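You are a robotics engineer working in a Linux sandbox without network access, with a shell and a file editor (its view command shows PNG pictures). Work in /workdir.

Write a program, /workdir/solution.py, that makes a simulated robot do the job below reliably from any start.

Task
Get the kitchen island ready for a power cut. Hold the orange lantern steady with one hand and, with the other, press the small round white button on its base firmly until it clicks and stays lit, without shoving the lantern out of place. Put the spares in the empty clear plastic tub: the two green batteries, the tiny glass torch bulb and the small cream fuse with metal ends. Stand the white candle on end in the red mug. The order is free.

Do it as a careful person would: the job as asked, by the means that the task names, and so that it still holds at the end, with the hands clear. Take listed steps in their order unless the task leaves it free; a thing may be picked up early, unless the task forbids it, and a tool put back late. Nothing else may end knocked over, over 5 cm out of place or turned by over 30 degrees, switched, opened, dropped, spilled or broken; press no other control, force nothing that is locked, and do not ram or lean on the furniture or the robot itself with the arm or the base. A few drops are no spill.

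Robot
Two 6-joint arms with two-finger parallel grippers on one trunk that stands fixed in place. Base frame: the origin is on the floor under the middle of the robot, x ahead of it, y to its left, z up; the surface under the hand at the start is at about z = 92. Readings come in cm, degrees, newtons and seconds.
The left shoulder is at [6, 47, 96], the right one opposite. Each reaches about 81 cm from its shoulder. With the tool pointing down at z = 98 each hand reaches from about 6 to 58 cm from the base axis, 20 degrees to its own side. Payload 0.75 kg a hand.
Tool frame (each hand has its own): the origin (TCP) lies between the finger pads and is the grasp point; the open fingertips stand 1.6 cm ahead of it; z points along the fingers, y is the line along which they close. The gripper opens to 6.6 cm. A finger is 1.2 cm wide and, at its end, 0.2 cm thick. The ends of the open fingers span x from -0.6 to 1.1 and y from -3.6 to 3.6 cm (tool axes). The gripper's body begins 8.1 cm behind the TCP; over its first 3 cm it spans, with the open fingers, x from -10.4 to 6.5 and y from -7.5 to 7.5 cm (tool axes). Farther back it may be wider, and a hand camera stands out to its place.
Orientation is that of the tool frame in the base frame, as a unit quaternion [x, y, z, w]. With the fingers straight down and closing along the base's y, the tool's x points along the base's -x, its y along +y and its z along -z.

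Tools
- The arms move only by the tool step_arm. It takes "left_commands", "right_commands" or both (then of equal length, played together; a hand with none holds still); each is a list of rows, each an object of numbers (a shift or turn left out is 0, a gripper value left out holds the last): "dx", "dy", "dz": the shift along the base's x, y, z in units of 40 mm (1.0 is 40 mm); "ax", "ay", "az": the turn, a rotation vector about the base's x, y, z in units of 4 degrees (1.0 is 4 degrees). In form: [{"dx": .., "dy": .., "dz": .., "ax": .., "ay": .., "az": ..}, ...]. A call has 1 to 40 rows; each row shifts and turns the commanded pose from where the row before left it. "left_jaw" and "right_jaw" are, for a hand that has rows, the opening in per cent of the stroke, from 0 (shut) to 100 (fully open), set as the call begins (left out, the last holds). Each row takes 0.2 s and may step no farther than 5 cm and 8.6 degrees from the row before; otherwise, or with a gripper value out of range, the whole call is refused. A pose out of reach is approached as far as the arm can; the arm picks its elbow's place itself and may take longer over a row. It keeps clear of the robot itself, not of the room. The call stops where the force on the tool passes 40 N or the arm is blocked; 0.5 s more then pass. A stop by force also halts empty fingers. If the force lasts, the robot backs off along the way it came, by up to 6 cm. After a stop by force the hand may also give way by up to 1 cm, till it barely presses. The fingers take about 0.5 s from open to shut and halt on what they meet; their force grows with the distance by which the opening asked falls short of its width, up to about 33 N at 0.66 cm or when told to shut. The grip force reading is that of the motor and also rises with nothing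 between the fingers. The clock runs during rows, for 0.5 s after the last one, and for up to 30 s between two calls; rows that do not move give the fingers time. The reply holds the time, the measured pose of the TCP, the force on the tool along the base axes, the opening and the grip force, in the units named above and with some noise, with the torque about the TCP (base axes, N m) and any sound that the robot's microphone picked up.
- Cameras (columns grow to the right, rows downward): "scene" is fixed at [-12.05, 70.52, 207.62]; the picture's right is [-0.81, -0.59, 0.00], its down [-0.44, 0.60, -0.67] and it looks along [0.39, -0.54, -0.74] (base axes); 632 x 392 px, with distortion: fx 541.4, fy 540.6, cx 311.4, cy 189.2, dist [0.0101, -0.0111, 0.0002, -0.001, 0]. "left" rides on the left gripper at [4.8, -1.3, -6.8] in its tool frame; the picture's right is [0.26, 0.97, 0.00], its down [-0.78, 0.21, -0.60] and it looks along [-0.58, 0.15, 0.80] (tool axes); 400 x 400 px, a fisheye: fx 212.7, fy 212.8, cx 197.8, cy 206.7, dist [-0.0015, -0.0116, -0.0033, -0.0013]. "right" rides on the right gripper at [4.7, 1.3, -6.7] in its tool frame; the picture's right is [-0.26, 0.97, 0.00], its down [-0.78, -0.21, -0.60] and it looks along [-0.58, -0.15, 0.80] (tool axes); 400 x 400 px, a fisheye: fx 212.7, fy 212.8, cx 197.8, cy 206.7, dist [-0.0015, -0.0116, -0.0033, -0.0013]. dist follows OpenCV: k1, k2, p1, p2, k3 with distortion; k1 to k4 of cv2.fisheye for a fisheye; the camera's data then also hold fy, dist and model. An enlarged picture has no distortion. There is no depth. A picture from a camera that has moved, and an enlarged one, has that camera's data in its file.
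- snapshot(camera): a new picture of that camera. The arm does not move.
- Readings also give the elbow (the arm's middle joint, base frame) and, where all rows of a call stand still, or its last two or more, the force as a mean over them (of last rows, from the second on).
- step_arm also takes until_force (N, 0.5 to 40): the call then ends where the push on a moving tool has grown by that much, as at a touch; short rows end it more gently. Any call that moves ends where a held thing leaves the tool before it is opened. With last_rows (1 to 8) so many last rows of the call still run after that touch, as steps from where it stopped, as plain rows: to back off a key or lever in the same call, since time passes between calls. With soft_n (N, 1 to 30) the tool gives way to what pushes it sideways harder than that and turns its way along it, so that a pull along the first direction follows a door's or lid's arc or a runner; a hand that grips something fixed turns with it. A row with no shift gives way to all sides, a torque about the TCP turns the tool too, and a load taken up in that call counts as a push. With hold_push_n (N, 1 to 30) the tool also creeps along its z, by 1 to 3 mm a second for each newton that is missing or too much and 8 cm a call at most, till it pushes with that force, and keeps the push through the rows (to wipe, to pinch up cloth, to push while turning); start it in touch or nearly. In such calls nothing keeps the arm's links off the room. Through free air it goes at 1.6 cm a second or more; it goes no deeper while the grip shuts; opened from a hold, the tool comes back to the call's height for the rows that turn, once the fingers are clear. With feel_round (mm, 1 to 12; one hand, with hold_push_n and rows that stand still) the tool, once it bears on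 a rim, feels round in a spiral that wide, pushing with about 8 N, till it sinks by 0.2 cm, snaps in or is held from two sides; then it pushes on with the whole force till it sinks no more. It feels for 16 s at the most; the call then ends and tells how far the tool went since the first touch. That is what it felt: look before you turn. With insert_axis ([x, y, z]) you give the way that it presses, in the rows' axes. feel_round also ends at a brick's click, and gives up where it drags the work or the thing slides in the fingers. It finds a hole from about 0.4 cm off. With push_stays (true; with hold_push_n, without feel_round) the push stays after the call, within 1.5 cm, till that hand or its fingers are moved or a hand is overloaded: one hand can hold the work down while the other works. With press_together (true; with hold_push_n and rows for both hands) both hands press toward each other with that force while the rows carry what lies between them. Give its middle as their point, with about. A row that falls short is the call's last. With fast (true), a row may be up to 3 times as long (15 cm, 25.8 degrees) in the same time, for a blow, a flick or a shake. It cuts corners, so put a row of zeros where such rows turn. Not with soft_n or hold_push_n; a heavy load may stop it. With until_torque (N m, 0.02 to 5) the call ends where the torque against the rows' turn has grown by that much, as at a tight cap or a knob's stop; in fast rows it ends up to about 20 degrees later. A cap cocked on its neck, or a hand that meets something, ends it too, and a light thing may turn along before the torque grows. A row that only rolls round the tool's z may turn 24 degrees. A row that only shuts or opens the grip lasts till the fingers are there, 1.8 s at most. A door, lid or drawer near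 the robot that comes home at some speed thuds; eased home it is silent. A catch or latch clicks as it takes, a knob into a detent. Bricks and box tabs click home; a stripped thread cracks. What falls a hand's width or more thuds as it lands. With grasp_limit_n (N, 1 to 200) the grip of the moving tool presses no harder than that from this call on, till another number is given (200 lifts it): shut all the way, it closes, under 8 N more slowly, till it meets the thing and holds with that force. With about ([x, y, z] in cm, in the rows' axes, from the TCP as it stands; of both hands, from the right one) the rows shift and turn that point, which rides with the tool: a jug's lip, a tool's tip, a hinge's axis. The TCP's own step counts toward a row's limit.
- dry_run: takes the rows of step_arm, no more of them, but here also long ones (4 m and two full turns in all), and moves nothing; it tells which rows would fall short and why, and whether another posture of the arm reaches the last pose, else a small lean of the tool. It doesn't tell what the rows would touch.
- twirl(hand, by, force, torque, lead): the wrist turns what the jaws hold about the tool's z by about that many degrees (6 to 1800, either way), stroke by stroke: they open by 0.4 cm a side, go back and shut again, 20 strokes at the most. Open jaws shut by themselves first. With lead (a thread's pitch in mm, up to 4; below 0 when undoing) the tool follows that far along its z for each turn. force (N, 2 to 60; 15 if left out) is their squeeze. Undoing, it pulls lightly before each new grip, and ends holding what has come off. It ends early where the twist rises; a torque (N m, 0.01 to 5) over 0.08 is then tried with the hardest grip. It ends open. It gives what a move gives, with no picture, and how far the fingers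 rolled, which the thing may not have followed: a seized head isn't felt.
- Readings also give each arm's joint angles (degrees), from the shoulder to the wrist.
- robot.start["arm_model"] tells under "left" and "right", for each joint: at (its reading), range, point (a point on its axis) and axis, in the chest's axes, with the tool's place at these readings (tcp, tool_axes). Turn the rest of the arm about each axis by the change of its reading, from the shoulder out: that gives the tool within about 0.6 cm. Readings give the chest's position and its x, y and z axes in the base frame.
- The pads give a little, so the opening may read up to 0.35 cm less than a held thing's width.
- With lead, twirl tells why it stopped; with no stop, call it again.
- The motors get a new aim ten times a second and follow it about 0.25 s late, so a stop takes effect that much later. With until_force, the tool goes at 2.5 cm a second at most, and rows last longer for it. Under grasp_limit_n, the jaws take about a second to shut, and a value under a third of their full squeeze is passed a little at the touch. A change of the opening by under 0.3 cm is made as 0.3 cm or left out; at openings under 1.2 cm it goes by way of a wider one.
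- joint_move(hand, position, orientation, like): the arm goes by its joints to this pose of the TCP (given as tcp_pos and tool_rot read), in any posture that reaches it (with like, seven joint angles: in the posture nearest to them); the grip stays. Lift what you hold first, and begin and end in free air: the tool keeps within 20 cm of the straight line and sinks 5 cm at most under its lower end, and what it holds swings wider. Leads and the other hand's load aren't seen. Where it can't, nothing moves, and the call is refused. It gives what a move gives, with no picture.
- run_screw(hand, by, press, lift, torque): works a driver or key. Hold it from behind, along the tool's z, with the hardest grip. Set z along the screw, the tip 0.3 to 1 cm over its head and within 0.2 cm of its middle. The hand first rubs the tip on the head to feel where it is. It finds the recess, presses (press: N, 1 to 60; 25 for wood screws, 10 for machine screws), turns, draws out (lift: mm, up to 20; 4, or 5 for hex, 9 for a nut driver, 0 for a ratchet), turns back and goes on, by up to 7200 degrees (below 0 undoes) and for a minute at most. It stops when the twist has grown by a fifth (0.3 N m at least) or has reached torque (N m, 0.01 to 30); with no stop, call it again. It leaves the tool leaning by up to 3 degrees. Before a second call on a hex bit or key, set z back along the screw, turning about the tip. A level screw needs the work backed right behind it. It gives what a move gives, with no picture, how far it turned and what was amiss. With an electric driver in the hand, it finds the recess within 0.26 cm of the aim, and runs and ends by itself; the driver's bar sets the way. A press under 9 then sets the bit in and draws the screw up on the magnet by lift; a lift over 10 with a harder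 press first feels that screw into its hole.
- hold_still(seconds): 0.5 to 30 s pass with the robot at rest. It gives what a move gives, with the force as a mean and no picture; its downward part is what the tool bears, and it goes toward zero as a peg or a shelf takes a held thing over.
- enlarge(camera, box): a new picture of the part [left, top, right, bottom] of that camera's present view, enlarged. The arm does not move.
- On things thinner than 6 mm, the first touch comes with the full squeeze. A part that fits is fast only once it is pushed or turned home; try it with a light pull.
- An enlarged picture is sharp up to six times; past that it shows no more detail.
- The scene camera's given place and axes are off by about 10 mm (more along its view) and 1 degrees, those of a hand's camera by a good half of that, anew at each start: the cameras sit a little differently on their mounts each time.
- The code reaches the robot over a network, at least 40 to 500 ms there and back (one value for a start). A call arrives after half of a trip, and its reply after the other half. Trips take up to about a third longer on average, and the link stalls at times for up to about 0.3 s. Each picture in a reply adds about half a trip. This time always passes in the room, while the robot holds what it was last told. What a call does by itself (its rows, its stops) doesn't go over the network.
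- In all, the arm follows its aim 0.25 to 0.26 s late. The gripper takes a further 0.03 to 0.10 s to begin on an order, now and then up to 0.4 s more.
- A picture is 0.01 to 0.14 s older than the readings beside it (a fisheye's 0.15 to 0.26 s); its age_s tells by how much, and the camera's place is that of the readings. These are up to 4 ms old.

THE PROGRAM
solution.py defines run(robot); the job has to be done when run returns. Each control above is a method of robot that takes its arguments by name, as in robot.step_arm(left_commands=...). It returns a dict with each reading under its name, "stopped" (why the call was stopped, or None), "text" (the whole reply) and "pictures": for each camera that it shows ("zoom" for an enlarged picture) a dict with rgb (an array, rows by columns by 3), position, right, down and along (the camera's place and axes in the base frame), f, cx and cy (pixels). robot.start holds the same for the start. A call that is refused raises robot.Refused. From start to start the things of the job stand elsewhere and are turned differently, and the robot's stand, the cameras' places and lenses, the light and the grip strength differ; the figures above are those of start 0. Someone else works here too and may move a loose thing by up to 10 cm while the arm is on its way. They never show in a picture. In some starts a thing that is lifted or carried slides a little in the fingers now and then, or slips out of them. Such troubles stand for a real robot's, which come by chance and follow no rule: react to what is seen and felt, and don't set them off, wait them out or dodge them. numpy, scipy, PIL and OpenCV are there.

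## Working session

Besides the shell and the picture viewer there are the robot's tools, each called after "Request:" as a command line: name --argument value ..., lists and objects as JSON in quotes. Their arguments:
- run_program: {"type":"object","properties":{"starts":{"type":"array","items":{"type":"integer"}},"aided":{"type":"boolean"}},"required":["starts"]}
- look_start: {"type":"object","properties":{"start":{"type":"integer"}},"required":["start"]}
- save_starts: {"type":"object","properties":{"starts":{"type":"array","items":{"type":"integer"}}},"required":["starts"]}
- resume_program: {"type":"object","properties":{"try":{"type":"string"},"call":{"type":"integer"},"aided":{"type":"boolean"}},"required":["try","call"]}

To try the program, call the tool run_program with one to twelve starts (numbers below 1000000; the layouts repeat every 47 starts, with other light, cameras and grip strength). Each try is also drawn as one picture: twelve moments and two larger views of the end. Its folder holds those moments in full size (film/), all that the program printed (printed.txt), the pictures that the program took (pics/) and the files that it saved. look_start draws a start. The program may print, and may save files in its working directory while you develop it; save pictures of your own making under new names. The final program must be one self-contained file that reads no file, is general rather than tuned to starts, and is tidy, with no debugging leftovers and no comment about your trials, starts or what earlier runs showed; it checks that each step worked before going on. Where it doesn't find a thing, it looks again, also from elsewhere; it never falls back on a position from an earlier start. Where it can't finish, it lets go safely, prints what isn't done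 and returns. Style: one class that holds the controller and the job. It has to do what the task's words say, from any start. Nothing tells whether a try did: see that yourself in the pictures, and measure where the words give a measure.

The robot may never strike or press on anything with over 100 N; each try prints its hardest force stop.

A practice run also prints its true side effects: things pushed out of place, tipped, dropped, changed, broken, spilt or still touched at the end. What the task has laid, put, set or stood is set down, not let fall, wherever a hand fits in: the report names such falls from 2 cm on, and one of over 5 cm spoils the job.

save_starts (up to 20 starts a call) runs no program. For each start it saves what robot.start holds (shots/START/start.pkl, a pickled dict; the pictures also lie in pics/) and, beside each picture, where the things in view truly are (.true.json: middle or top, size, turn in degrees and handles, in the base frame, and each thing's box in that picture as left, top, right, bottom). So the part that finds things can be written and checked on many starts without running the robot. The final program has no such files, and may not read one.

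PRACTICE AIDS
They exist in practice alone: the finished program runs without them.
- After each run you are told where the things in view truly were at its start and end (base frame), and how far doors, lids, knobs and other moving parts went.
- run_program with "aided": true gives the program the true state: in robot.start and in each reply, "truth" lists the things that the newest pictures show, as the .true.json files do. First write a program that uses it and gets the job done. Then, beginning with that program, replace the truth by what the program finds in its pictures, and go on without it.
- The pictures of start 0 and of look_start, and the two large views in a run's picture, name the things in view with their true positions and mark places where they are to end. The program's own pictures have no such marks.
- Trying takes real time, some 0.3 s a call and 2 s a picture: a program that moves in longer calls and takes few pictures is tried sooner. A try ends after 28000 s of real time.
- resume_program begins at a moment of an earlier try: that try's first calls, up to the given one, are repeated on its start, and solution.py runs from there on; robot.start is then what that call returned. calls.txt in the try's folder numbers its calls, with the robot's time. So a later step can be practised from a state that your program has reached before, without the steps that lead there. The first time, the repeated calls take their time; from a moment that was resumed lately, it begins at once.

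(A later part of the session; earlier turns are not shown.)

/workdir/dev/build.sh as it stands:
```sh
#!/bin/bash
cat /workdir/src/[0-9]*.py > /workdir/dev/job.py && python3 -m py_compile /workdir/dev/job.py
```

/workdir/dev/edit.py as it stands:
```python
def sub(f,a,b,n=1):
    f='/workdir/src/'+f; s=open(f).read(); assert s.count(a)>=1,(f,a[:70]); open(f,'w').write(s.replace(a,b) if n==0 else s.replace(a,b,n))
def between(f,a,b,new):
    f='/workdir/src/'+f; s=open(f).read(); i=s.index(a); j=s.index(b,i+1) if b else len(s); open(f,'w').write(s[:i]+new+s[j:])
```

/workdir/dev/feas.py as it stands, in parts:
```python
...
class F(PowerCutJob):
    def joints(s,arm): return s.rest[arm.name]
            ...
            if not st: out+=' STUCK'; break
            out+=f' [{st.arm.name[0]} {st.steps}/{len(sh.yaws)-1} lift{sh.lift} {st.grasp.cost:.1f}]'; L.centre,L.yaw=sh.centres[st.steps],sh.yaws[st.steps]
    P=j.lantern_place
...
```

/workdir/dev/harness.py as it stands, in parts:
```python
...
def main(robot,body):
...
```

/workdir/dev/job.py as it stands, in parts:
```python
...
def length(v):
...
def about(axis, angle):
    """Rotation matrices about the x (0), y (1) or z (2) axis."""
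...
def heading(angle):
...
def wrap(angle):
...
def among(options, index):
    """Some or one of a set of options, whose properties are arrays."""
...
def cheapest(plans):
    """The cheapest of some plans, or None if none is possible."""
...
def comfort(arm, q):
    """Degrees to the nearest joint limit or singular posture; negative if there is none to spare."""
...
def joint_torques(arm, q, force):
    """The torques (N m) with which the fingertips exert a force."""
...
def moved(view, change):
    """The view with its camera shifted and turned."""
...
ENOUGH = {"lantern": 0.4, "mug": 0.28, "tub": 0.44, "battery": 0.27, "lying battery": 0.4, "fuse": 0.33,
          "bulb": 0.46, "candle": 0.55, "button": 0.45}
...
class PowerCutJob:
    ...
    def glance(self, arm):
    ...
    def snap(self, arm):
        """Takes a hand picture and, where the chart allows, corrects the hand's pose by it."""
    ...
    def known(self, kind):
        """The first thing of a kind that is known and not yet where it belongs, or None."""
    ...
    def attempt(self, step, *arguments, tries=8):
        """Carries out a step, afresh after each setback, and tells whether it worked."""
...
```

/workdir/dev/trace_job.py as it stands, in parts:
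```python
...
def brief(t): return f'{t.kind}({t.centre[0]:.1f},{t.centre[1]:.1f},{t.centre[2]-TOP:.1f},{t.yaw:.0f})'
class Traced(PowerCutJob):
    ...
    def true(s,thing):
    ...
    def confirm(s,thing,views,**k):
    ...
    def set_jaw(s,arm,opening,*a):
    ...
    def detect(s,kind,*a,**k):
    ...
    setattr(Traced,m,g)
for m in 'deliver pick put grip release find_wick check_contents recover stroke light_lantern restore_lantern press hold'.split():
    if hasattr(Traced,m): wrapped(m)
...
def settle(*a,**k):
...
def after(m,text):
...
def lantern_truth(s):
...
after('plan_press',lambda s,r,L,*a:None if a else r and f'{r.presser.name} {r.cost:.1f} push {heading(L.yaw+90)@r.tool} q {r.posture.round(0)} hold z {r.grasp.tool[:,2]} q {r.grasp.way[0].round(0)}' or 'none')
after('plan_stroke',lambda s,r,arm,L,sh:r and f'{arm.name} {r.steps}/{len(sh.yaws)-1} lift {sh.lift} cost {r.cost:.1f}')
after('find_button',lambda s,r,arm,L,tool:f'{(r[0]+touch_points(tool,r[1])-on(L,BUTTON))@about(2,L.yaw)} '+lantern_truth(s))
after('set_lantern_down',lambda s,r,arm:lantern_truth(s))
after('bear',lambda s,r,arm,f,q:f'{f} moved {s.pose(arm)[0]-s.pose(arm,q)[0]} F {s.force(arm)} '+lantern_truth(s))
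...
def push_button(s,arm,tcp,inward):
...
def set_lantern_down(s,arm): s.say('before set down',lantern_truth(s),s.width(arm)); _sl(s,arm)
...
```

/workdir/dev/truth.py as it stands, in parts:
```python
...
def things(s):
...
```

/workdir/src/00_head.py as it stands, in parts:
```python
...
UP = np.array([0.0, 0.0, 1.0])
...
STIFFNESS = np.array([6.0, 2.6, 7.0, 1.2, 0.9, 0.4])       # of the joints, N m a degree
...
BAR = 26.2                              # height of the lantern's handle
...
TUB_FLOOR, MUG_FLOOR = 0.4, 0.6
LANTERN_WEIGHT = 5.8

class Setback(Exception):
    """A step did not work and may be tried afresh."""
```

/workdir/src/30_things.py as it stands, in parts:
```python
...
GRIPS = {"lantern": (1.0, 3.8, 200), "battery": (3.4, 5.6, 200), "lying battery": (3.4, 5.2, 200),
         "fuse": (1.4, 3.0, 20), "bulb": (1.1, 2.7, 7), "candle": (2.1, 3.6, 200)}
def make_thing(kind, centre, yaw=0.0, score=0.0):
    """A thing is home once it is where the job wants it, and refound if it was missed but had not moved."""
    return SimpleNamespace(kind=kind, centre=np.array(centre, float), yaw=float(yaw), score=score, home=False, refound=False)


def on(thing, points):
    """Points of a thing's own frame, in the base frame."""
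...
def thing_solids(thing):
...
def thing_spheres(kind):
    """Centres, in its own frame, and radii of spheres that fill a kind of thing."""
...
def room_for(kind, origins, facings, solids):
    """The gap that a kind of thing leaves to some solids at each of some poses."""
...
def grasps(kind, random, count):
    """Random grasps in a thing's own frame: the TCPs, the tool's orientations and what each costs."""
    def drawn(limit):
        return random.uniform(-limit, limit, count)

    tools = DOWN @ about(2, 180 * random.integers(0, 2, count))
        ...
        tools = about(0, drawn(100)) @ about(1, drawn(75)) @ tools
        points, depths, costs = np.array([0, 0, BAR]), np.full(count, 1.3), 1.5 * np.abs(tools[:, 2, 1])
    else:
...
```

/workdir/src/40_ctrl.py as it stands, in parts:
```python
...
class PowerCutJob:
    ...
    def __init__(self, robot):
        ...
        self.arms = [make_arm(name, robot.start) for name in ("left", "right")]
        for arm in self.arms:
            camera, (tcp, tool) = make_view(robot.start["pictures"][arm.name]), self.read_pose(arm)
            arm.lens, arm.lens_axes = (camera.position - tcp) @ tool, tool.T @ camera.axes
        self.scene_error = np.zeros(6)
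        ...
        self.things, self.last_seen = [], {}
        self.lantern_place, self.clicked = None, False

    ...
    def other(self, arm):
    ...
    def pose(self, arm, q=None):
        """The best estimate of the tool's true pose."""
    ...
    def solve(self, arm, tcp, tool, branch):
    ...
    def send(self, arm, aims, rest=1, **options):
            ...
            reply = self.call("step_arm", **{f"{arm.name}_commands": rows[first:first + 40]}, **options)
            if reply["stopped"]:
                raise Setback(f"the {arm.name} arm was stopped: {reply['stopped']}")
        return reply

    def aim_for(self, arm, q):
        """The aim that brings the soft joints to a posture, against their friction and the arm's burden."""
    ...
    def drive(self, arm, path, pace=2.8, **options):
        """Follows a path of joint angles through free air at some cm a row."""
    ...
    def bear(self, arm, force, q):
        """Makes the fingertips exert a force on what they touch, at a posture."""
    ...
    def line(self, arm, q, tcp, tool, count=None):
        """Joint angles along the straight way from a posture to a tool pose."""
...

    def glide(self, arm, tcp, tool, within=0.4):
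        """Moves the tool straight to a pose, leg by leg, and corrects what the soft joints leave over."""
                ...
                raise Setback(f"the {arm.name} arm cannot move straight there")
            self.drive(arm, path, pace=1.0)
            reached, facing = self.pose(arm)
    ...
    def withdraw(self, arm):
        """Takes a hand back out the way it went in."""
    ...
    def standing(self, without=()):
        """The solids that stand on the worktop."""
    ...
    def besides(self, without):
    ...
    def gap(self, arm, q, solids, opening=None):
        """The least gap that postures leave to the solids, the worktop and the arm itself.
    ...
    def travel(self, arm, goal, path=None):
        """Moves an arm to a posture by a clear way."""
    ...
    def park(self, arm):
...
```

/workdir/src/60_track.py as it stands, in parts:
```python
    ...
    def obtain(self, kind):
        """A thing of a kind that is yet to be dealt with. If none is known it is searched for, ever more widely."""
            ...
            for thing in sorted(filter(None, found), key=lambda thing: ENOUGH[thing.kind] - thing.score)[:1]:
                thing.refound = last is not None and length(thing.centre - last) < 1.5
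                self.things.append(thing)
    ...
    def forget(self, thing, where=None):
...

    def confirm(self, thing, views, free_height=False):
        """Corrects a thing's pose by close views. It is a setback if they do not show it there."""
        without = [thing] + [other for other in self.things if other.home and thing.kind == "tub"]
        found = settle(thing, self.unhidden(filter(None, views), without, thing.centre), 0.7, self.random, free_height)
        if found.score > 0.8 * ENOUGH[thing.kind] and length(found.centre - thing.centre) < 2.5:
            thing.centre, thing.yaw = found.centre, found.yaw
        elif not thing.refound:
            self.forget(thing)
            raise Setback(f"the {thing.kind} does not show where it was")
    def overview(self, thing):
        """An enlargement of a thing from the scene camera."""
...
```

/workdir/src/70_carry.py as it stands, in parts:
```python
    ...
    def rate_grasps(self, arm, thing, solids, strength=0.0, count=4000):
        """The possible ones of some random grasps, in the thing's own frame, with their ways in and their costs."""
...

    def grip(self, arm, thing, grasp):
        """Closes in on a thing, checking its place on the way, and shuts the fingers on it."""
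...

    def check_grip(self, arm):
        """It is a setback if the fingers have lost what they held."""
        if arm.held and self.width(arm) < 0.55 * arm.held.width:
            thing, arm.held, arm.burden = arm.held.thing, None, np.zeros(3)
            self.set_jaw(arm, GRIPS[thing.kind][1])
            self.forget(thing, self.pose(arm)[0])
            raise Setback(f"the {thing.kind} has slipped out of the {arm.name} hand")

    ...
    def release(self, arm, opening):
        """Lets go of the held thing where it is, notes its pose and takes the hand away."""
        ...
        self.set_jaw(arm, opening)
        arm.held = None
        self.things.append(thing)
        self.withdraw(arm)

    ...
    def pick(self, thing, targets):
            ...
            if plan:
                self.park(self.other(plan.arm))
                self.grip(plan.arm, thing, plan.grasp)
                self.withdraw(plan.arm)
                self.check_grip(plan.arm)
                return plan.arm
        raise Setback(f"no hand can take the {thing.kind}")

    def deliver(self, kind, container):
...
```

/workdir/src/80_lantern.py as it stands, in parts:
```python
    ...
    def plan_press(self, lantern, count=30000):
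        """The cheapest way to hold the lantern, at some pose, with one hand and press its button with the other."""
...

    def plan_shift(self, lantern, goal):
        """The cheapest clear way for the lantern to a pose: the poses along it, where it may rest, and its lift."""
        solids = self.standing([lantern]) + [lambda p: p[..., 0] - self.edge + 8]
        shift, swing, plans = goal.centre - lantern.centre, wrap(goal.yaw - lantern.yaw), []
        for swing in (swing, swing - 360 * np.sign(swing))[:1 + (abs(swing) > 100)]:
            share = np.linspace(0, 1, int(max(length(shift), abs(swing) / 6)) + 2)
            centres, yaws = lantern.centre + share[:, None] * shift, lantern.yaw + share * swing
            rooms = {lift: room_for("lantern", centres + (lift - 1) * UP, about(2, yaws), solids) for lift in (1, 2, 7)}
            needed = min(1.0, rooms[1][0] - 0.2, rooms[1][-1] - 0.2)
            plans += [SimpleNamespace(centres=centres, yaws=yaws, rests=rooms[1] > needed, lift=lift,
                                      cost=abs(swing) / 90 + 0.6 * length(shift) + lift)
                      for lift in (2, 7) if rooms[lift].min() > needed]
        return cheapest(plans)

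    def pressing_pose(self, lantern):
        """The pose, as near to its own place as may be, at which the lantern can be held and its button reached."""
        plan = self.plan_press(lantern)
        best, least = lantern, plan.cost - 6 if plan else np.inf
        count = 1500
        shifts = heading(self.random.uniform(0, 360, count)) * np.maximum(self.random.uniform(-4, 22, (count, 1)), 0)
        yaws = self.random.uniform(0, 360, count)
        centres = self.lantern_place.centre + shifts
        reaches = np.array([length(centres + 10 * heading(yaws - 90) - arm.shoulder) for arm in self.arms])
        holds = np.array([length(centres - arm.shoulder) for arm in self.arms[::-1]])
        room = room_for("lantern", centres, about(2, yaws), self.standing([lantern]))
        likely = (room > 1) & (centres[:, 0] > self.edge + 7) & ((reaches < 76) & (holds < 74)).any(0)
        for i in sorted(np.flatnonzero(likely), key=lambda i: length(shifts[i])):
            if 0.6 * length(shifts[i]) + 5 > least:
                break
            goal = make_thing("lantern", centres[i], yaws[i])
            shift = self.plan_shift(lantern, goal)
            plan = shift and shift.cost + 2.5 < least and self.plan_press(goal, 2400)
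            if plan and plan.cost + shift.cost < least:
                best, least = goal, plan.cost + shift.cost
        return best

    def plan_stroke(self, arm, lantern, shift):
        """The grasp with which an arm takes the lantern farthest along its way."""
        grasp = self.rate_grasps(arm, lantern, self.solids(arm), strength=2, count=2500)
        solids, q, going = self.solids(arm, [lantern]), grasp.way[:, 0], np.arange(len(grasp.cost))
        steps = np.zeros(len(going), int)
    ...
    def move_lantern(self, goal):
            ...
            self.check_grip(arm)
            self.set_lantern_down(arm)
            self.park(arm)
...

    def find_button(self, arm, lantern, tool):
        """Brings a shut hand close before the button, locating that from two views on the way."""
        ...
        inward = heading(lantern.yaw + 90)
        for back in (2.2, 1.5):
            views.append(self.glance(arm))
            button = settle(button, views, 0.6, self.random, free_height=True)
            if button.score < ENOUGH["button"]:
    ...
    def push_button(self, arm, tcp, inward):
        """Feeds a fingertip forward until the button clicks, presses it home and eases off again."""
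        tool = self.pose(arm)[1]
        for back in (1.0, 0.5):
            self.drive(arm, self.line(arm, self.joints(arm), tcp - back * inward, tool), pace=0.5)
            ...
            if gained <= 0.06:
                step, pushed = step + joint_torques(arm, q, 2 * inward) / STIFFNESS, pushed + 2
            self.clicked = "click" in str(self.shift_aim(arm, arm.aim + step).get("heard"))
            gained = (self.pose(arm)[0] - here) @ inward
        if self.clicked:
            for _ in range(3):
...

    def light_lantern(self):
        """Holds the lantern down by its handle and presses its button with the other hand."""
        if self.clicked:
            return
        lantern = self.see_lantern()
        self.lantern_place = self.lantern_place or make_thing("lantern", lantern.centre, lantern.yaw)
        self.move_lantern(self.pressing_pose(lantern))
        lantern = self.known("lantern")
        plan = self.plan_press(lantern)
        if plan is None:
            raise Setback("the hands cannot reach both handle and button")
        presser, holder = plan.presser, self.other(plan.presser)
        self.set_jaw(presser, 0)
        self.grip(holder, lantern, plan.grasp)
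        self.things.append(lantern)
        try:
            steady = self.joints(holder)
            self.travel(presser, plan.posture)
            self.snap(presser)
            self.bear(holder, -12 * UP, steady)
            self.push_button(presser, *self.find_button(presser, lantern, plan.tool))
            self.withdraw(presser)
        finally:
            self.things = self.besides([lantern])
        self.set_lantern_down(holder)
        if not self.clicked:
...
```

View /tmp/a.png

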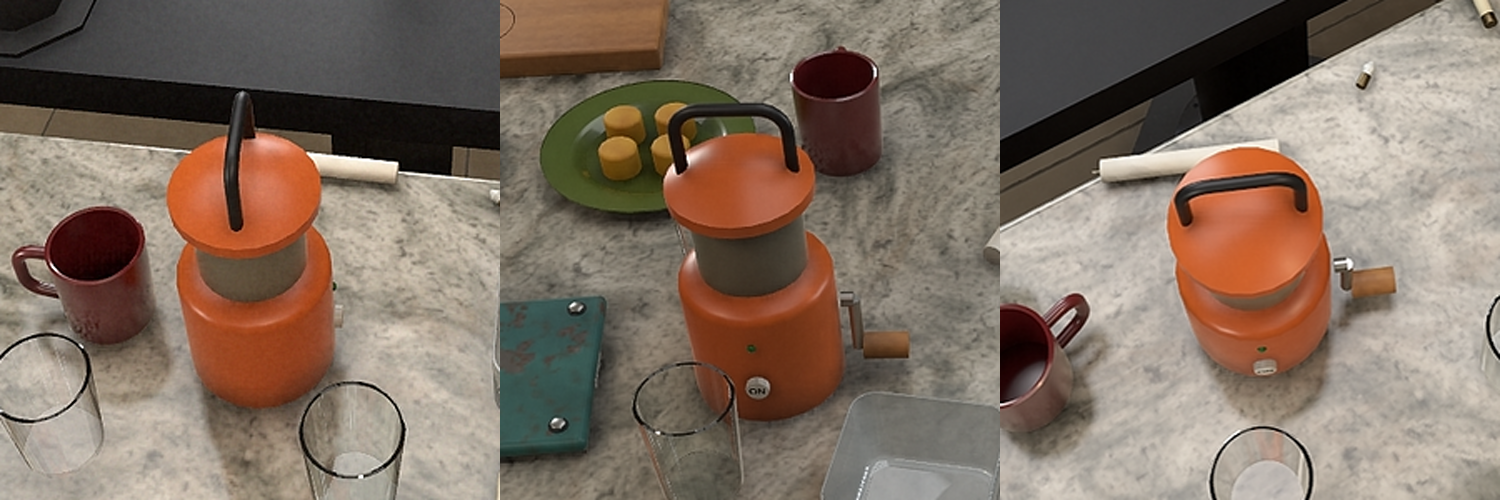

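```bash
cd /workdir; cat > /tmp/e1.py <<'E'
from edit import sub, between
sub('00_head.py','LANTERN_WEIGHT = 5.8','RELIEF = 6.0                            # share of the lantern\'s weight that a hand takes up to move it')
# stops reset the aims
sub('40_ctrl.py','''            if reply["stopped"]:
                raise''','''            if reply["stopped"]:
                for each in self.arms:      # a stop puts the aims where the arms are
                    each.burden, each.way = np.zeros(3), np.zeros(6)
                    each.aim = self.aim_for(each, self.joints(each))
                raise''')
sub('30_things.py','''        points, depths, costs = np.array([0, 0, BAR]), np.full(count, 1.3), 1.5 * np.abs(tools[:, 2, 1])''',
'''        over_weight = 0.8 - 0.85 * tools[:, 0, 2]       # the crank's side is heavier, and the pads bear near their tips
        points = np.c_[over_weight, np.zeros(count), np.full(count, BAR)]
        depths, costs = np.full(count, 1.3), 1.5 * np.abs(tools[:, 2, 1])''')
sub('30_things.py','''    """A thing is home once it is where the job wants it, and refound if it was missed but had not moved."""
    return SimpleNamespace(kind=kind, centre=np.array(centre, float), yaw=float(yaw), score=score, home=False, refound=False)''',
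'''    """A thing is home once it is where the job wants it. Its credit is how many poor close views are overlooked."""
    return SimpleNamespace(kind=kind, centre=np.array(centre, float), yaw=float(yaw), score=score, home=False, credit=0)''')
sub('60_track.py','thing.refound = last is not None and length(thing.centre - last) < 1.5','thing.credit = 2 * (last is not None and length(thing.centre - last) < 1.5)')
sub('60_track.py','''    def confirm(self, thing, views, free_height=False):''','''    def confirm(self, thing, views):''')
sub('60_track.py','0.7, self.random, free_height)','0.7, self.random)')
sub('60_track.py','''        elif not thing.refound:
''','''        elif thing.credit:
            thing.credit -= 1
        else:
''')
between('70_carry.py','    def grip(self, arm, thing, grasp):','    def check_grip','''    def approach(self, arm, thing, grasp):
        """Opens the fingers for a thing and brings them to where the way in to a grasp begins."""
        self.park(self.other(arm))
        if abs(self.width(arm) - GRIPS[thing.kind][1]) > 0.3:
            self.set_jaw(arm, GRIPS[thing.kind][1])
        self.travel(arm, grasp.way[-1])

    def close_in(self, arm, thing, grasp, short=0.0):
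        """Moves along the way in to a grasp, up to a share of it short of its end."""
        tool = about(2, thing.yaw) @ grasp.tool
        arm.way_out = on(thing, grasp.tcp + grasp.back), tool
        self.glide(arm, on(thing, grasp.tcp + short * grasp.back), tool, 0.4 if short else 0.2)

    def grip(self, arm, thing, grasp):
        """Shuts the fingers on a thing. It is a setback if they do not come to its width."""
        width, opening, force = GRIPS[thing.kind]
        if not -0.5 < self.set_jaw(arm, 0, force) - width < 0.4:
            self.set_jaw(arm, opening)
            raise Setback(f"the grip on the {thing.kind} failed")
        arm.held = SimpleNamespace(thing=thing, grasp=grasp, width=arm.opening, posture=self.joints(arm), spheres=np.zeros((0, 4)))

''')
sub('70_carry.py','''            thing, arm.held, arm.burden = arm.held.thing, None, np.zeros(3)
            self.set_jaw(arm, GRIPS[thing.kind][1])
            self.forget(thing, self.pose(arm)[0])
''','''            thing, arm.held = arm.held.thing, None
            self.set_jaw(arm, GRIPS[thing.kind][1])
            if thing.kind == "lantern":
                self.bear(arm, np.zeros(3), self.joints(arm))
            else:
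                self.forget(thing, self.pose(arm)[0])
''')
sub('70_carry.py','''        arm.held = None
        self.things.append(thing)
''','''        arm.held, self.things = None, self.besides([thing]) + [thing]
''')
sub('70_carry.py','''                self.park(self.other(plan.arm))
                self.grip(plan.arm, thing, plan.grasp)
                self.withdraw(plan.arm)
                self.check_grip(plan.arm)
                return plan.arm
        raise Setback(f"no hand can take the {thing.kind}")
''','''                return self.take(plan.arm, thing, plan.grasp)
        raise Setback(f"no hand can take the {thing.kind}")

    def take(self, arm, thing, grasp):
        """Closes in on a thing, checking its place on the way, grips it and lifts it."""
        self.approach(arm, thing, grasp)
        for short in (0.45, 0):
            self.confirm(thing, [self.snap(arm)])
            self.close_in(arm, thing, grasp, short)
        self.grip(arm, thing, grasp)
        centres, radii = thing_spheres(thing.kind)
        arm.held.spheres, self.things = np.c_[(centres - grasp.tcp) @ grasp.tool, radii], self.besides([thing])
        self.withdraw(arm)
        self.check_grip(arm)
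        return arm
''')
between('80_lantern.py','    def plan_shift','    def find_button','''    def plan_shift(self, lantern, goal):
        """The cheapest clear way for the lantern to a pose: the poses along it, where it may rest, and its lift.

        It needs no lift for a turn, which can take it a little way too.
        """
        solids = self.standing([lantern]) + [lambda p: p[..., 0] - self.edge + 8]
        shift, swing, plans = goal.centre - lantern.centre, wrap(goal.yaw - lantern.yaw), []
        for swing in (swing, swing - 360 * np.sign(swing))[:1 + (abs(swing) > 100)]:
            share = np.linspace(0, 1, int(max(length(shift), abs(swing) / 6)) + 2)
            centres, yaws = lantern.centre + share[:, None] * shift, lantern.yaw + share * swing
            rooms = {lift: room_for("lantern", centres + 0.8 * lift * UP, about(2, yaws), solids) for lift in (0, 2, 7)}
            needed = min(1.0, rooms[0][0] - 0.2, rooms[0][-1] - 0.2)
            plans += [SimpleNamespace(centres=centres, yaws=yaws, rests=rooms[0] > needed, lift=lift,
                                      cost=abs(swing) / 90 + 0.8 * length(shift) + 1.5 * lift)
                      for lift in rooms if rooms[lift].min() > needed and (lift or length(shift) < 0.8 + abs(swing) / 40)]
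        return cheapest(plans)

    def pressing_pose(self, lantern):
        """The pose, as near to its own as may be, at which the lantern can be held and its button reached."""
        plan = self.plan_press(lantern)
        best, least = lantern, plan.cost - 5 + 3 * self.misses if plan else np.inf
        distances = np.r_[np.zeros(40), np.sort(self.random.uniform(1, 22, 1200))]
        yaws = np.r_[np.linspace(0, 360, 40, endpoint=False), self.random.uniform(0, 360, 1200)]
        centres = (self.lantern_place or lantern).centre + distances[:, None] * heading(self.random.uniform(0, 360, len(yaws)))
        reaches = np.array([length(centres + 10 * heading(yaws - 90) - arm.shoulder) for arm in self.arms])
        holds = np.array([length(centres - arm.shoulder) for arm in self.arms[::-1]])
        room = room_for("lantern", centres, about(2, yaws), self.standing([lantern]))
        likely = (room > 1) & (centres[:, 0] > self.edge + 6.5) & ((reaches < 76) & (holds < 74)).any(0)
        for i in np.flatnonzero(likely):
            if 0.8 * distances[i] + 3 > least:
                break
            goal = make_thing("lantern", centres[i], yaws[i])
            shift = self.plan_shift(lantern, goal)
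            plan = shift and shift.cost + 2.5 < least and self.plan_press(goal, 2400)
            if plan and plan.cost + shift.cost < least and self.can_follow(lantern, shift):
                best, least = goal, plan.cost + shift.cost
        return best

    def can_follow(self, lantern, shift):
        """Whether the arms can take the lantern all along a way, in one stroke or several."""
        first = 0
        while first < len(shift.yaws) - 1:
            stroke = cheapest(self.plan_stroke(arm, lantern, shift, first) for arm in self.arms)
            if stroke is None:
                return False
            first = stroke.last
        return True

    def plan_stroke(self, arm, lantern, shift, first=0):
        """The grasp with which an arm takes the lantern farthest and most easily along its way, from a step of it on."""
        solids, count = self.solids(arm, [lantern]), len(shift.yaws)
        start = make_thing("lantern", shift.centres[first], shift.yaws[first])
        grasp = self.rate_grasps(arm, start, solids + thing_solids(start), count=2500)
        q, going = grasp.way[:, 0], np.arange(len(grasp.cost))
        strain, costs = np.zeros(len(going)), np.full((count, len(going)), np.inf)
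        for step in range(first, count):
            facing = about(2, shift.yaws[step])
            tcp, tool = shift.centres[step] + grasp.tcp[going] @ facing.T, facing @ grasp.tool[going]
            lifted, down, away = (self.solve(arm, tcp + offset, tool, np.sign(q[:, 4]))
                                  for offset in (shift.lift * UP, 0, grasp.back[going] @ facing.T))
            able = (comfort(arm, lifted) > 0) & (lifted[:, 2] - arm.crook > 34) & (np.abs(lifted - q).max(1) < 25)
            able[able] = self.gap(arm, lifted[able], solids, GRIPS["lantern"][1]) > 1.5
            strain[going] = np.maximum(strain[going], np.exp((62 + 25 * (shift.lift > 0) - lifted[:, 2]) / 12))
            ends = going[able & (np.minimum(comfort(arm, down), comfort(arm, away)) > 0) & shift.rests[step] & (step > first)]
            costs[step, ends] = strain[ends] + 3 * (step < count - 1) + 0.6 * (count - 1 - step)
            q, going = lifted[able], going[able]
        costs += grasp.cost + 6 * grasp.tool[:, 2, 1] ** 2
        if not np.isfinite(costs).any():
            return None
        last, best = np.unravel_index(costs.argmin(), costs.shape)
        return SimpleNamespace(arm=arm, grasp=among(grasp, best), last=last, cost=costs[last, best])

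    def see_lantern(self):
        """Follows the lantern with the scene camera. Its score tells how well it shows."""
        lantern = self.obtain("lantern")
        view = self.overview(lantern)
        found = settle(settle(lantern, [view], 1.5, self.random), [view], 0.5, self.random)
        anew = self.detect("lantern", [view], lantern.centre, without=[lantern])
        if anew and anew.score > found.score + 0.07:
            found = anew
        if found.score > ENOUGH["lantern"]:
            lantern.centre, lantern.yaw = found.centre, found.yaw
        lantern.score = found.score
        return lantern

    def take_handle(self, arm, lantern, grasp):
        """Grips the lantern's handle, and gives the lantern's pose as that hand sees it."""
        planned = lantern.centre
        self.approach(arm, lantern, grasp)
        if length(self.see_lantern().centre - planned) > 1.5:
            raise Setback("the lantern has been moved")
        seen = settle(lantern, [self.glance(arm)], 0.5, self.random, free_height=True)
        if max(lantern.score, 1.4 * seen.score) < ENOUGH["lantern"]:
            raise Setback("the lantern does not show where it was")
        if length(seen.centre - lantern.centre) > 1.3:
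            seen = lantern
        self.lantern_place = self.lantern_place or make_thing("lantern", lantern.centre, lantern.yaw)
        self.close_in(arm, seen, grasp)
        self.grip(arm, lantern, grasp)
        return seen

    def move_lantern(self, goal, within):
        """Brings the lantern by its handle to within some cm of a pose, in as many strokes as it takes."""
        for _ in range(8):
            lantern = self.see_lantern()
            if length(goal.centre - lantern.centre) < within and abs(wrap(goal.yaw - lantern.yaw)) < 6 * within:
                return lantern
            shift = self.plan_shift(lantern, goal)
            stroke = shift and cheapest(self.plan_stroke(arm, lantern, shift) for arm in self.arms)
            if not stroke:
                raise Setback("there is no way to move the lantern")
            self.stroke(lantern, shift, stroke)
        raise Setback("the lantern does not come to its place")

    def stroke(self, lantern, shift, stroke):
        """Takes up most of the lantern's weight, moves it some steps along its way and lets go of it."""
        arm, steps = stroke.arm, slice(stroke.last + 1)
        lever = about(2, self.take_handle(arm, lantern, stroke.grasp).yaw) @ stroke.grasp.tcp
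        (tcp, tool), turns = self.pose(arm), about(2, shift.yaws[steps] - shift.yaws[0])
        tcps = tcp - lever + turns @ lever + shift.centres[steps] - shift.centres[0] + shift.lift * UP
        self.bear(arm, RELIEF * UP, self.joints(arm))
        if shift.lift:
            self.glide(arm, tcps[0], tool, pace=0.4)
        self.drive(arm, self.solve(arm, tcps, turns @ tool, np.sign(self.joints(arm)[4]))[1:], pace=0.4 if shift.lift else 0.9)
        if shift.lift:
            self.glide(arm, tcps[-1] + (1.2 - shift.lift) * UP, turns[-1] @ tool, within=0.3, pace=0.4)
        self.check_grip(arm)
        self.let_go_of_handle(arm)
        self.park(arm)

    def let_go_of_handle(self, arm):
        """Rests the lantern on the worktop where it is and takes the hand away."""
        grasp, (tcp, tool) = arm.held.grasp, self.pose(arm)
        rest = np.r_[tcp[:2], self.pose(arm, arm.held.posture)[0][2]]
        if tcp[2] > rest[2] + 0.3:
            self.drive(arm, self.line(arm, self.joints(arm), rest, tool), pace=0.4)
        self.bear(arm, np.zeros(3), self.joints(arm))
        tcp, tool = self.pose(arm)
        arm.way_out = tcp + tool @ grasp.tool.T @ grasp.back, tool
        self.release(arm, GRIPS["lantern"][1])

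''')
sub('40_ctrl.py','def glide(self, arm, tcp, tool, within=0.4):','def glide(self, arm, tcp, tool, within=0.4, pace=1.0):')
sub('40_ctrl.py','self.drive(arm, path, pace=1.0)','self.drive(arm, path, pace)')
sub('40_ctrl.py','self.lantern_place, self.clicked = None, False','self.lantern_place, self.misses, self.clicked = None, 0, False')
sub('80_lantern.py','''        for back in (2.2, 1.5):
            views.append(self.glance(arm))
            button = settle(button, views, 0.6, self.random, free_height=True)''','''        for back, spread in ((2.2, 0.9), (1.5, 0.5)):
            views.append(self.glance(arm))
            button = settle(button, views, spread, self.random, free_height=True)''')
sub('80_lantern.py','''        tool = self.pose(arm)[1]
        for back in (1.0, 0.5):''','''        tool, holder = self.pose(arm)[1], self.other(arm)
        for back in (1.0, 0.5):''')
sub('80_lantern.py','''                step, pushed = step + joint_torques(arm, q, 2 * inward) / STIFFNESS, pushed + 2
''','''                step, pushed = step + joint_torques(arm, q, 2 * inward) / STIFFNESS, pushed + 2
                if pushed > 10:
                    self.bear(holder, -(pushed + 2) * UP, holder.held.posture)
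''')
between('80_lantern.py','    def light_lantern',None,'''    def light_lantern(self):
        """Holds the lantern down by its handle and presses its button with the other hand."""
        if self.clicked:
            return
        lantern = self.move_lantern(self.pressing_pose(self.see_lantern()), within=1.6)
        plan = self.plan_press(lantern)
        if plan is None:
            raise Setback("the hands cannot reach both handle and button")
        presser, holder = plan.presser, self.other(plan.presser)
        self.set_jaw(presser, 0)
        self.take_handle(holder, lantern, plan.grasp)
        self.misses += 1
        self.travel(presser, plan.posture)
        self.bear(holder, -12 * UP, holder.held.posture)
        self.push_button(presser, *self.find_button(presser, lantern, plan.tool))
        self.withdraw(presser)
        self.let_go_of_handle(holder)
        if not self.clicked:
            raise Setback("the button did not click")

    def restore_lantern(self):
        """Puts the lantern back as it stood, if it had to be turned or moved."""
        if self.lantern_place:
            self.move_lantern(self.lantern_place, within=1.0)
''')
sub('90_main.py','self.set_lantern_down(arm)','self.let_go_of_handle(arm)')
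sub('90_main.py','''        for arm in self.arms:
            self.check_grip(arm)
''','''        for arm in sorted(self.arms, key=lambda arm: arm.held is not None):
            self.check_grip(arm)
''')
E
PYTHONPATH=dev python3 /tmp/e1.py && dev/build.sh
python3 - <<'E'
s=open('/workdir/dev/trace_job.py').read()
s=s.replace("'deliver pick put grip release","'deliver pick put take take_handle release").replace("{r.steps}/{len(sh.yaws)-1} lift {sh.lift} cost {r.cost:.1f}')","{r.last}/{len(sh.yaws)-1} lift {sh.lift} cost {r.cost:.1f} y_z {r.grasp.tool[2,1]:.2f}')").replace("lambda s,r,arm,L,sh:r and","lambda s,r,arm,L,sh,*a:not a and r and").replace('set_lantern_down','let_go_of_handle')
s+='''after('see_lantern',lambda s,r:brief(r)+f' {r.score:.2f} '+s.true(r))
after('take_handle',lambda s,r,*a:'seen '+brief(r)+f' {r.score:.2f} '+lantern_truth(s))
'''
open('/workdir/dev/trace_job.py','w').write(s)
s=open('/workdir/dev/feas.py').read()
s=s.replace("{st.steps}/{len(sh.yaws)-1} lift{sh.lift} {st.grasp.cost:.1f}]'; L.centre,L.yaw=sh.centres[st.steps],sh.yaws[st.steps]","{st.last}/{len(sh.yaws)-1} lift{sh.lift} y{st.grasp.tool[2,1]:.1f} b{st.grasp.way[0,2]:.0f}]'; L.centre,L.yaw=sh.centres[st.last],sh.yaws[st.last]")
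open('/workdir/dev/feas.py','w').write(s)
E
(OMP_NUM_THREADS=1 python3 dev/feas.py $(seq 0 2 33) > /tmp/f0.txt 2>&1 &  OMP_NUM_THREADS=1 python3 dev/feas.py $(seq 1 2 33) > /tmp/f1.txt 2>&1; wait); sort -n /tmp/f0.txt /tmp/f1.txt
```

```text
 0 e30 4s L[50.4 -5.7]166 shift 0.0 turn 59 left 2.1 bend 104/79  [r 10/10 lift0 y0.4 b50]
 1 e35 2s L[55. -3.]-120 shift 0.0 turn 0 left 2.1 bend 101/66 
 2 e30 4s L[ 48.9 -12.1]57 shift 0.0 turn 150 left 2.5 bend 100/91  [r 19/26 lift0 y-0.9 b59] [r 7/7 lift0 y-0.0 b68]
 3 e33 3s L[55.7 -4. ]176 shift 2.4 turn 92 left 3.8 bend 87/66  [r 12/16 lift0 y0.6 b50] [r 4/4 lift0 y0.3 b72]
 4 e30 9s L[ 48.1 -21.1]67 shift 0.0 turn 140 left 2.9 bend 82/100  [r 23/24 lift0 y0.9 b58] [r 1/1 lift0 y0.0 b105]
 5 e35 2s L[50.2  7.1]-100 shift 0.0 turn 0 right 3.9 bend 75/70 
 6 e45 4s L[64.3 -9.8]-77 shift 0.0 turn -67 left 4.5 bend 77/54  [r 6/12 lift0 y-1.0 b51] [r 6/6 lift0 y-0.7 b50]
 7 e39 2s L[61.2  9. ]178 shift 1.9 turn 120 right 3.4 bend 84/55  [l 1/21 lift0 y0.2 b53] [l 9/20 lift0 y-0.9 b50] [l 8/11 lift0 y1.0 b56] [l 3/3 lift0 y0.8 b55]
 8 e38 1s L[54.9 -1. ]3 shift 0.0 turn 0 right 4.5 bend 95/52 
 9 e39 9s L[57.8 -8.6]4 shift 0.0 turn -130 left 2.5 bend 86/69  [r 1/22 lift0 y-0.2 b59] [r 10/21 lift0 y-0.9 b51] [r 11/11 lift0 y0.9 b49]
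10 e34 8s L[ 50.5 -12.4]-44 shift 0.0 turn -55 left 2.7 bend 78/73  [r 10/10 lift0 y0.8 b62]
11 e35 1s L[55.1 -4.6]-174 shift 0.0 turn 0 left 3.4 bend 91/54 
12 e30 4s L[ 48.6 -18.8]138 shift 0.0 turn 78 left 2.7 bend 83/91  [r 14/14 lift0 y0.5 b60]
13 e30 2s L[ 49.5 -10.9]-70 shift 0.0 turn 0 left 5.5 bend 60/76 
14 e30 2s L[ 58.  -26.7]176 shift 14.2 turn 64 left 4.0 bend 70/101  [r 15/15 lift2 y0.1 b87]
15 e46 2s L[52.7 -5.7]-114 shift 0.0 turn 0 left 2.0 bend 95/74 
16 e34 7s L[ 53.  -19.8]109 shift 0.0 turn 98 left 3.7 bend 78/85  [r 17/17 lift0 y0.8 b57]
17 e30 6s L[ 46.1 -19.3]122 shift 0.0 turn 103 left 2.5 bend 82/101  [r 18/18 lift0 y0.6 b58]
18 e34 2s L[ 55.2 -17.1]-110 shift 0.0 turn 0 left 4.4 bend 69/76 
19 e34 3s L[ 54.1 -10.4]58 shift 7.3 turn -58 right 4.5 bend 123/55  [r 10/10 lift2 y0.4 b66]
20 e38 1s L[56.8  4.1]-120 shift 0.0 turn 0 left 4.9 bend 111/46 
21 e34 8s L[ 53.4 -14.8]-4 shift 0.0 turn -131 left 2.6 bend 83/84  [r 18/22 lift0 y-0.9 b51] [r 4/4 lift0 y-0.0 b80]
22 e30 4s L[ 48.4 -12.6]66 shift 0.0 turn 150 left 2.2 bend 96/83  [r 19/26 lift0 y-0.9 b55] [r 7/7 lift0 y-0.0 b75]
23 e34 6s L[ 49.7 -10.5]-1 shift 0.0 turn -98 left 2.4 bend 83/71  [r 17/17 lift0 y-0.9 b58]
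24 e30 4s L[ 48.2 -18.6]106 shift 0.0 turn 110 left 2.7 bend 84/91  [r 19/19 lift0 y0.8 b62]
25 e30 1s L[46.8 -8.3]-148 shift 0.0 turn 0 left 2.3 bend 107/87 
26 e35 7s L[ 52.1 -21.4]98 shift 0.0 turn 109 left 4.2 bend 76/90  [r 19/19 lift0 y0.8 b58]
27 e34 5s L[ 53.  -18.4]172 shift 0.0 turn 44 left 3.2 bend 78/85  [r 8/8 lift0 y0.0 b77]
28 e30 1s L[ 48.6 -10.5]-177 shift 0.0 turn 0 left 3.5 bend 85/79 
29 e43 11s L[62.1 -1.6]-35 shift 1.7 turn -116 left 3.5 bend 93/51  [r 1/20 lift0 y1.0 b46] [r 1/19 lift0 y1.0 b51] [r 1/18 lift0 y-1.0 b52] [r 1/17 lift0 y1.0 b49] [r 1/16 lift0 y-1.0 b56] [r 1/15 lift0 y-1.0 b58] [r 3/14 lift0 y-1.0 b46] [r 4/11 lift0 y-1.0 b46]
30 e30 7s L[ 48.8 -20.5]146 shift 0.0 turn 61 left 2.9 bend 84/93  [r 11/11 lift0 y-0.0 b68]
31 e34 2s L[56.4 -5. ]-174 shift 2.4 turn 82 left 3.9 bend 86/68  [r 13/14 lift0 y-0.0 b49] [r 1/1 lift0 y-0.2 b54]
32 e33 1s L[47.6 -2.1]24 shift 0.0 turn 0 right 6.4 bend 64/66 
33 e35 1s L[56.3 -4.3]-174 shift 0.0 turn 0 left 8.2 bend 73/53 
```

```bash
cd /workdir; cat > /tmp/e2.py <<'E'
from edit import sub, between
sub('80_lantern.py','''            costs[step, ends] = strain[ends] + 3 * (step < count - 1) + 0.6 * (count - 1 - step)
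''','''            costs[step, ends] = (5 + grasp.cost[ends] + 6 * grasp.tool[ends, 2, 1] ** 2 + strain[ends]) / (step - first + 1e-3)
''')
sub('80_lantern.py','''        costs += grasp.cost + 6 * grasp.tool[:, 2, 1] ** 2
''','''        costs[-1] *= 0.7
''')
E
PYTHONPATH=dev python3 /tmp/e2.py && dev/build.sh; cat > solution.py <<'E'
import sys; sys.path.insert(0,'/workdir/dev')
import trace_job, harness
def body(r):
    j=trace_job.Traced(r); j.attempt(j.survey); j.attempt(j.light_lantern,tries=2); j.attempt(j.restore_lantern,tries=2); j.attempt(j.recover); j.overview(j.known('lantern'))
def run(robot): harness.main(robot,body)
E
```

```text
(no output)
```

Request:
run_program --starts '[4,0]' --aided true

```text
start 4: the program ran to its end; ended at 263 s after 138 calls; force stops 0; side effects: none; picture: runs/016_start4/film.png
truly, at the start (base frame, cm): wind-up lantern middle [48.1, -21.1, 105.4], turned 67.0 degrees; lantern switch middle [53.9, -23.6, 96.5], slid to -0.0 (shut 0.0, open 0.4); torch battery middle [36.6, 23.7, 95.0], turned -20.0 degrees; food tub middle [52.3, 9.0, 95.5], turned 0.0 degrees; torch battery middle [44.9, 37.2, 95.0], turned -37.0 degrees; torch bulb middle [33.9, -2.1, 92.6], turned -145.0 degrees; cartridge fuse middle [32.9, 11.6, 92.7], turned -102.0 degrees; household candle middle [33.6, -20.3, 93.0], turned 157.0 degrees; red mug middle [43.8, -39.0, 96.5], turned 107.0 degrees; lantern crank middle [51.6, -12.9, 95.5], turned to 0.0 degrees (shut 0.0, open 360.0); sugar cane stick middle [59.2, 48.0, 93.4], turned -176.0 degrees; juice glass middle [62.0, -28.0, 96.8], turned 90.0 degrees; sugar cane stick middle [62.8, 48.0, 93.4], turned -4.0 degrees; juice glass middle [63.0, -5.0, 96.8],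 turned 90.0 degrees; juice glass middle [62.0, 30.0, 96.8], turned 90.0 degrees
truly, at the end (base frame, cm): wind-up lantern middle [47.8, -20.7, 105.4], turned 66.0 degrees; lantern switch middle [53.7, -23.3, 96.5], slid to -0.0 (shut 0.0, open 0.4); torch battery middle [36.6, 23.7, 95.0], turned -20.0 degrees; food tub middle [52.3, 9.0, 95.5], turned 0.0 degrees; torch battery middle [44.9, 37.2, 95.0], turned -37.0 degrees; torch bulb middle [33.9, -2.1, 92.6], turned -145.0 degrees; cartridge fuse middle [32.9, 11.6, 92.7], turned -102.0 degrees; household candle middle [33.6, -20.3, 93.0], turned 157.0 degrees; red mug middle [43.8, -39.0, 96.5], turned 107.0 degrees; sugar cane stick middle [59.2, 48.0, 93.4], turned -176.0 degrees
truly, parts that move: lantern switch slides from 0 (shut) to 4 (open) mm: -0 at the start, -0 to 4 on the way, -0 at the end; lantern crank turns from 0 (shut) to 360 (open) degrees: 0 at the start, 0 to 0 on the way, -0 at the end; cane mill crank turns from 0 (shut) to 360 (open) degrees: -0 at the start, -0 to -0 on the way, -0 at the end; island bowl cupboard right drawer slides from 0 (shut) to 300 (open) mm: 0 at the start, 0 to 0 on the way, 0 at the end; island gadget cupboard left drawer slides from 0 (shut) to 300 (open) mm: 0 at the start, 0 to 0 on the way, 0 at the end

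start 0: the program ran to its end; ended at 258 s after 146 calls; force stops 0; side effects: none; picture: runs/016_start0/film.png
truly, at the start (base frame, cm): wind-up lantern middle [50.4, -5.7, 105.4], turned 166.0 degrees; lantern switch middle [52.0, 0.5, 96.5], slid to -0.0 (shut 0.0, open 0.4); torch battery middle [40.3, 36.5, 95.0], turned -170.0 degrees; food tub middle [48.6, 16.7, 95.5], turned -78.0 degrees; torch battery middle [50.4, 39.7, 95.0], turned 106.0 degrees; torch bulb middle [44.0, 27.0, 92.6], turned -65.0 degrees; cartridge fuse middle [33.8, 26.2, 92.7], turned 15.0 degrees; household candle middle [34.2, -14.4, 93.0], turned -152.0 degrees; red mug middle [41.3, -32.7, 96.5], turned -53.0 degrees; lantern crank middle [41.8, -3.5, 95.5], turned to 0.0 degrees (shut 0.0, open 360.0); island gadget cupboard right drawer middle [46.8, -51.7, 76.8], slid to 0.0 (shut 0.0, open 30.0); coconut piece middle [63.7, 19.3, 93.1], turned 96.0 degrees; juice glass middle [63.0, 5.0, 96.8], turned 90.0 degrees; coconut piece middle [63.7, 24.7, 93.1], turned 105.0 degrees; fried plantain piece middle [67.6, -38.4, 93.9], turned 90.0 degrees
truly, at the end (base frame, cm): wind-up lantern middle [50.0, -5.8, 105.4], turned 164.0 degrees; lantern switch middle [51.7, 0.3, 96.5], slid to -0.0 (shut 0.0, open 0.4); torch battery middle [40.3, 36.5, 95.0], turned -170.0 degrees; food tub middle [48.6, 16.7, 95.5], turned -78.0 degrees; torch battery middle [50.4, 39.7, 95.0], turned 106.0 degrees; torch bulb middle [44.0, 27.0, 92.6], turned -65.0 degrees; cartridge fuse middle [33.8, 26.2, 92.7], turned 15.0 degrees; household candle middle [34.2, -14.4, 93.0], turned -152.0 degrees; red mug middle [41.3, -32.7, 96.5], turned -53.0 degrees
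truly, parts that move: lantern switch slides from 0 (shut) to 4 (open) mm: -0 at the start, -0 to 4 on the way, -0 at the end; lantern crank turns from 0 (shut) to 360 (open) degrees: 0 at the start, -1.4 to 0 on the way, -1.3 at the end; island gadget cupboard right drawer slides from 0 (shut) to 300 (open) mm: 0 at the start, 0 to 0 on the way, 0 at the end; island bowl cupboard right drawer slides from 0 (shut) to 300 (open) mm: 0 at the start, 0 to 0 on the way, 0 at the end; island gadget cupboard left drawer slides from 0 (shut) to 300 (open) mm: 0 at the start, 0 to 0 on the way, 0 at the end
```

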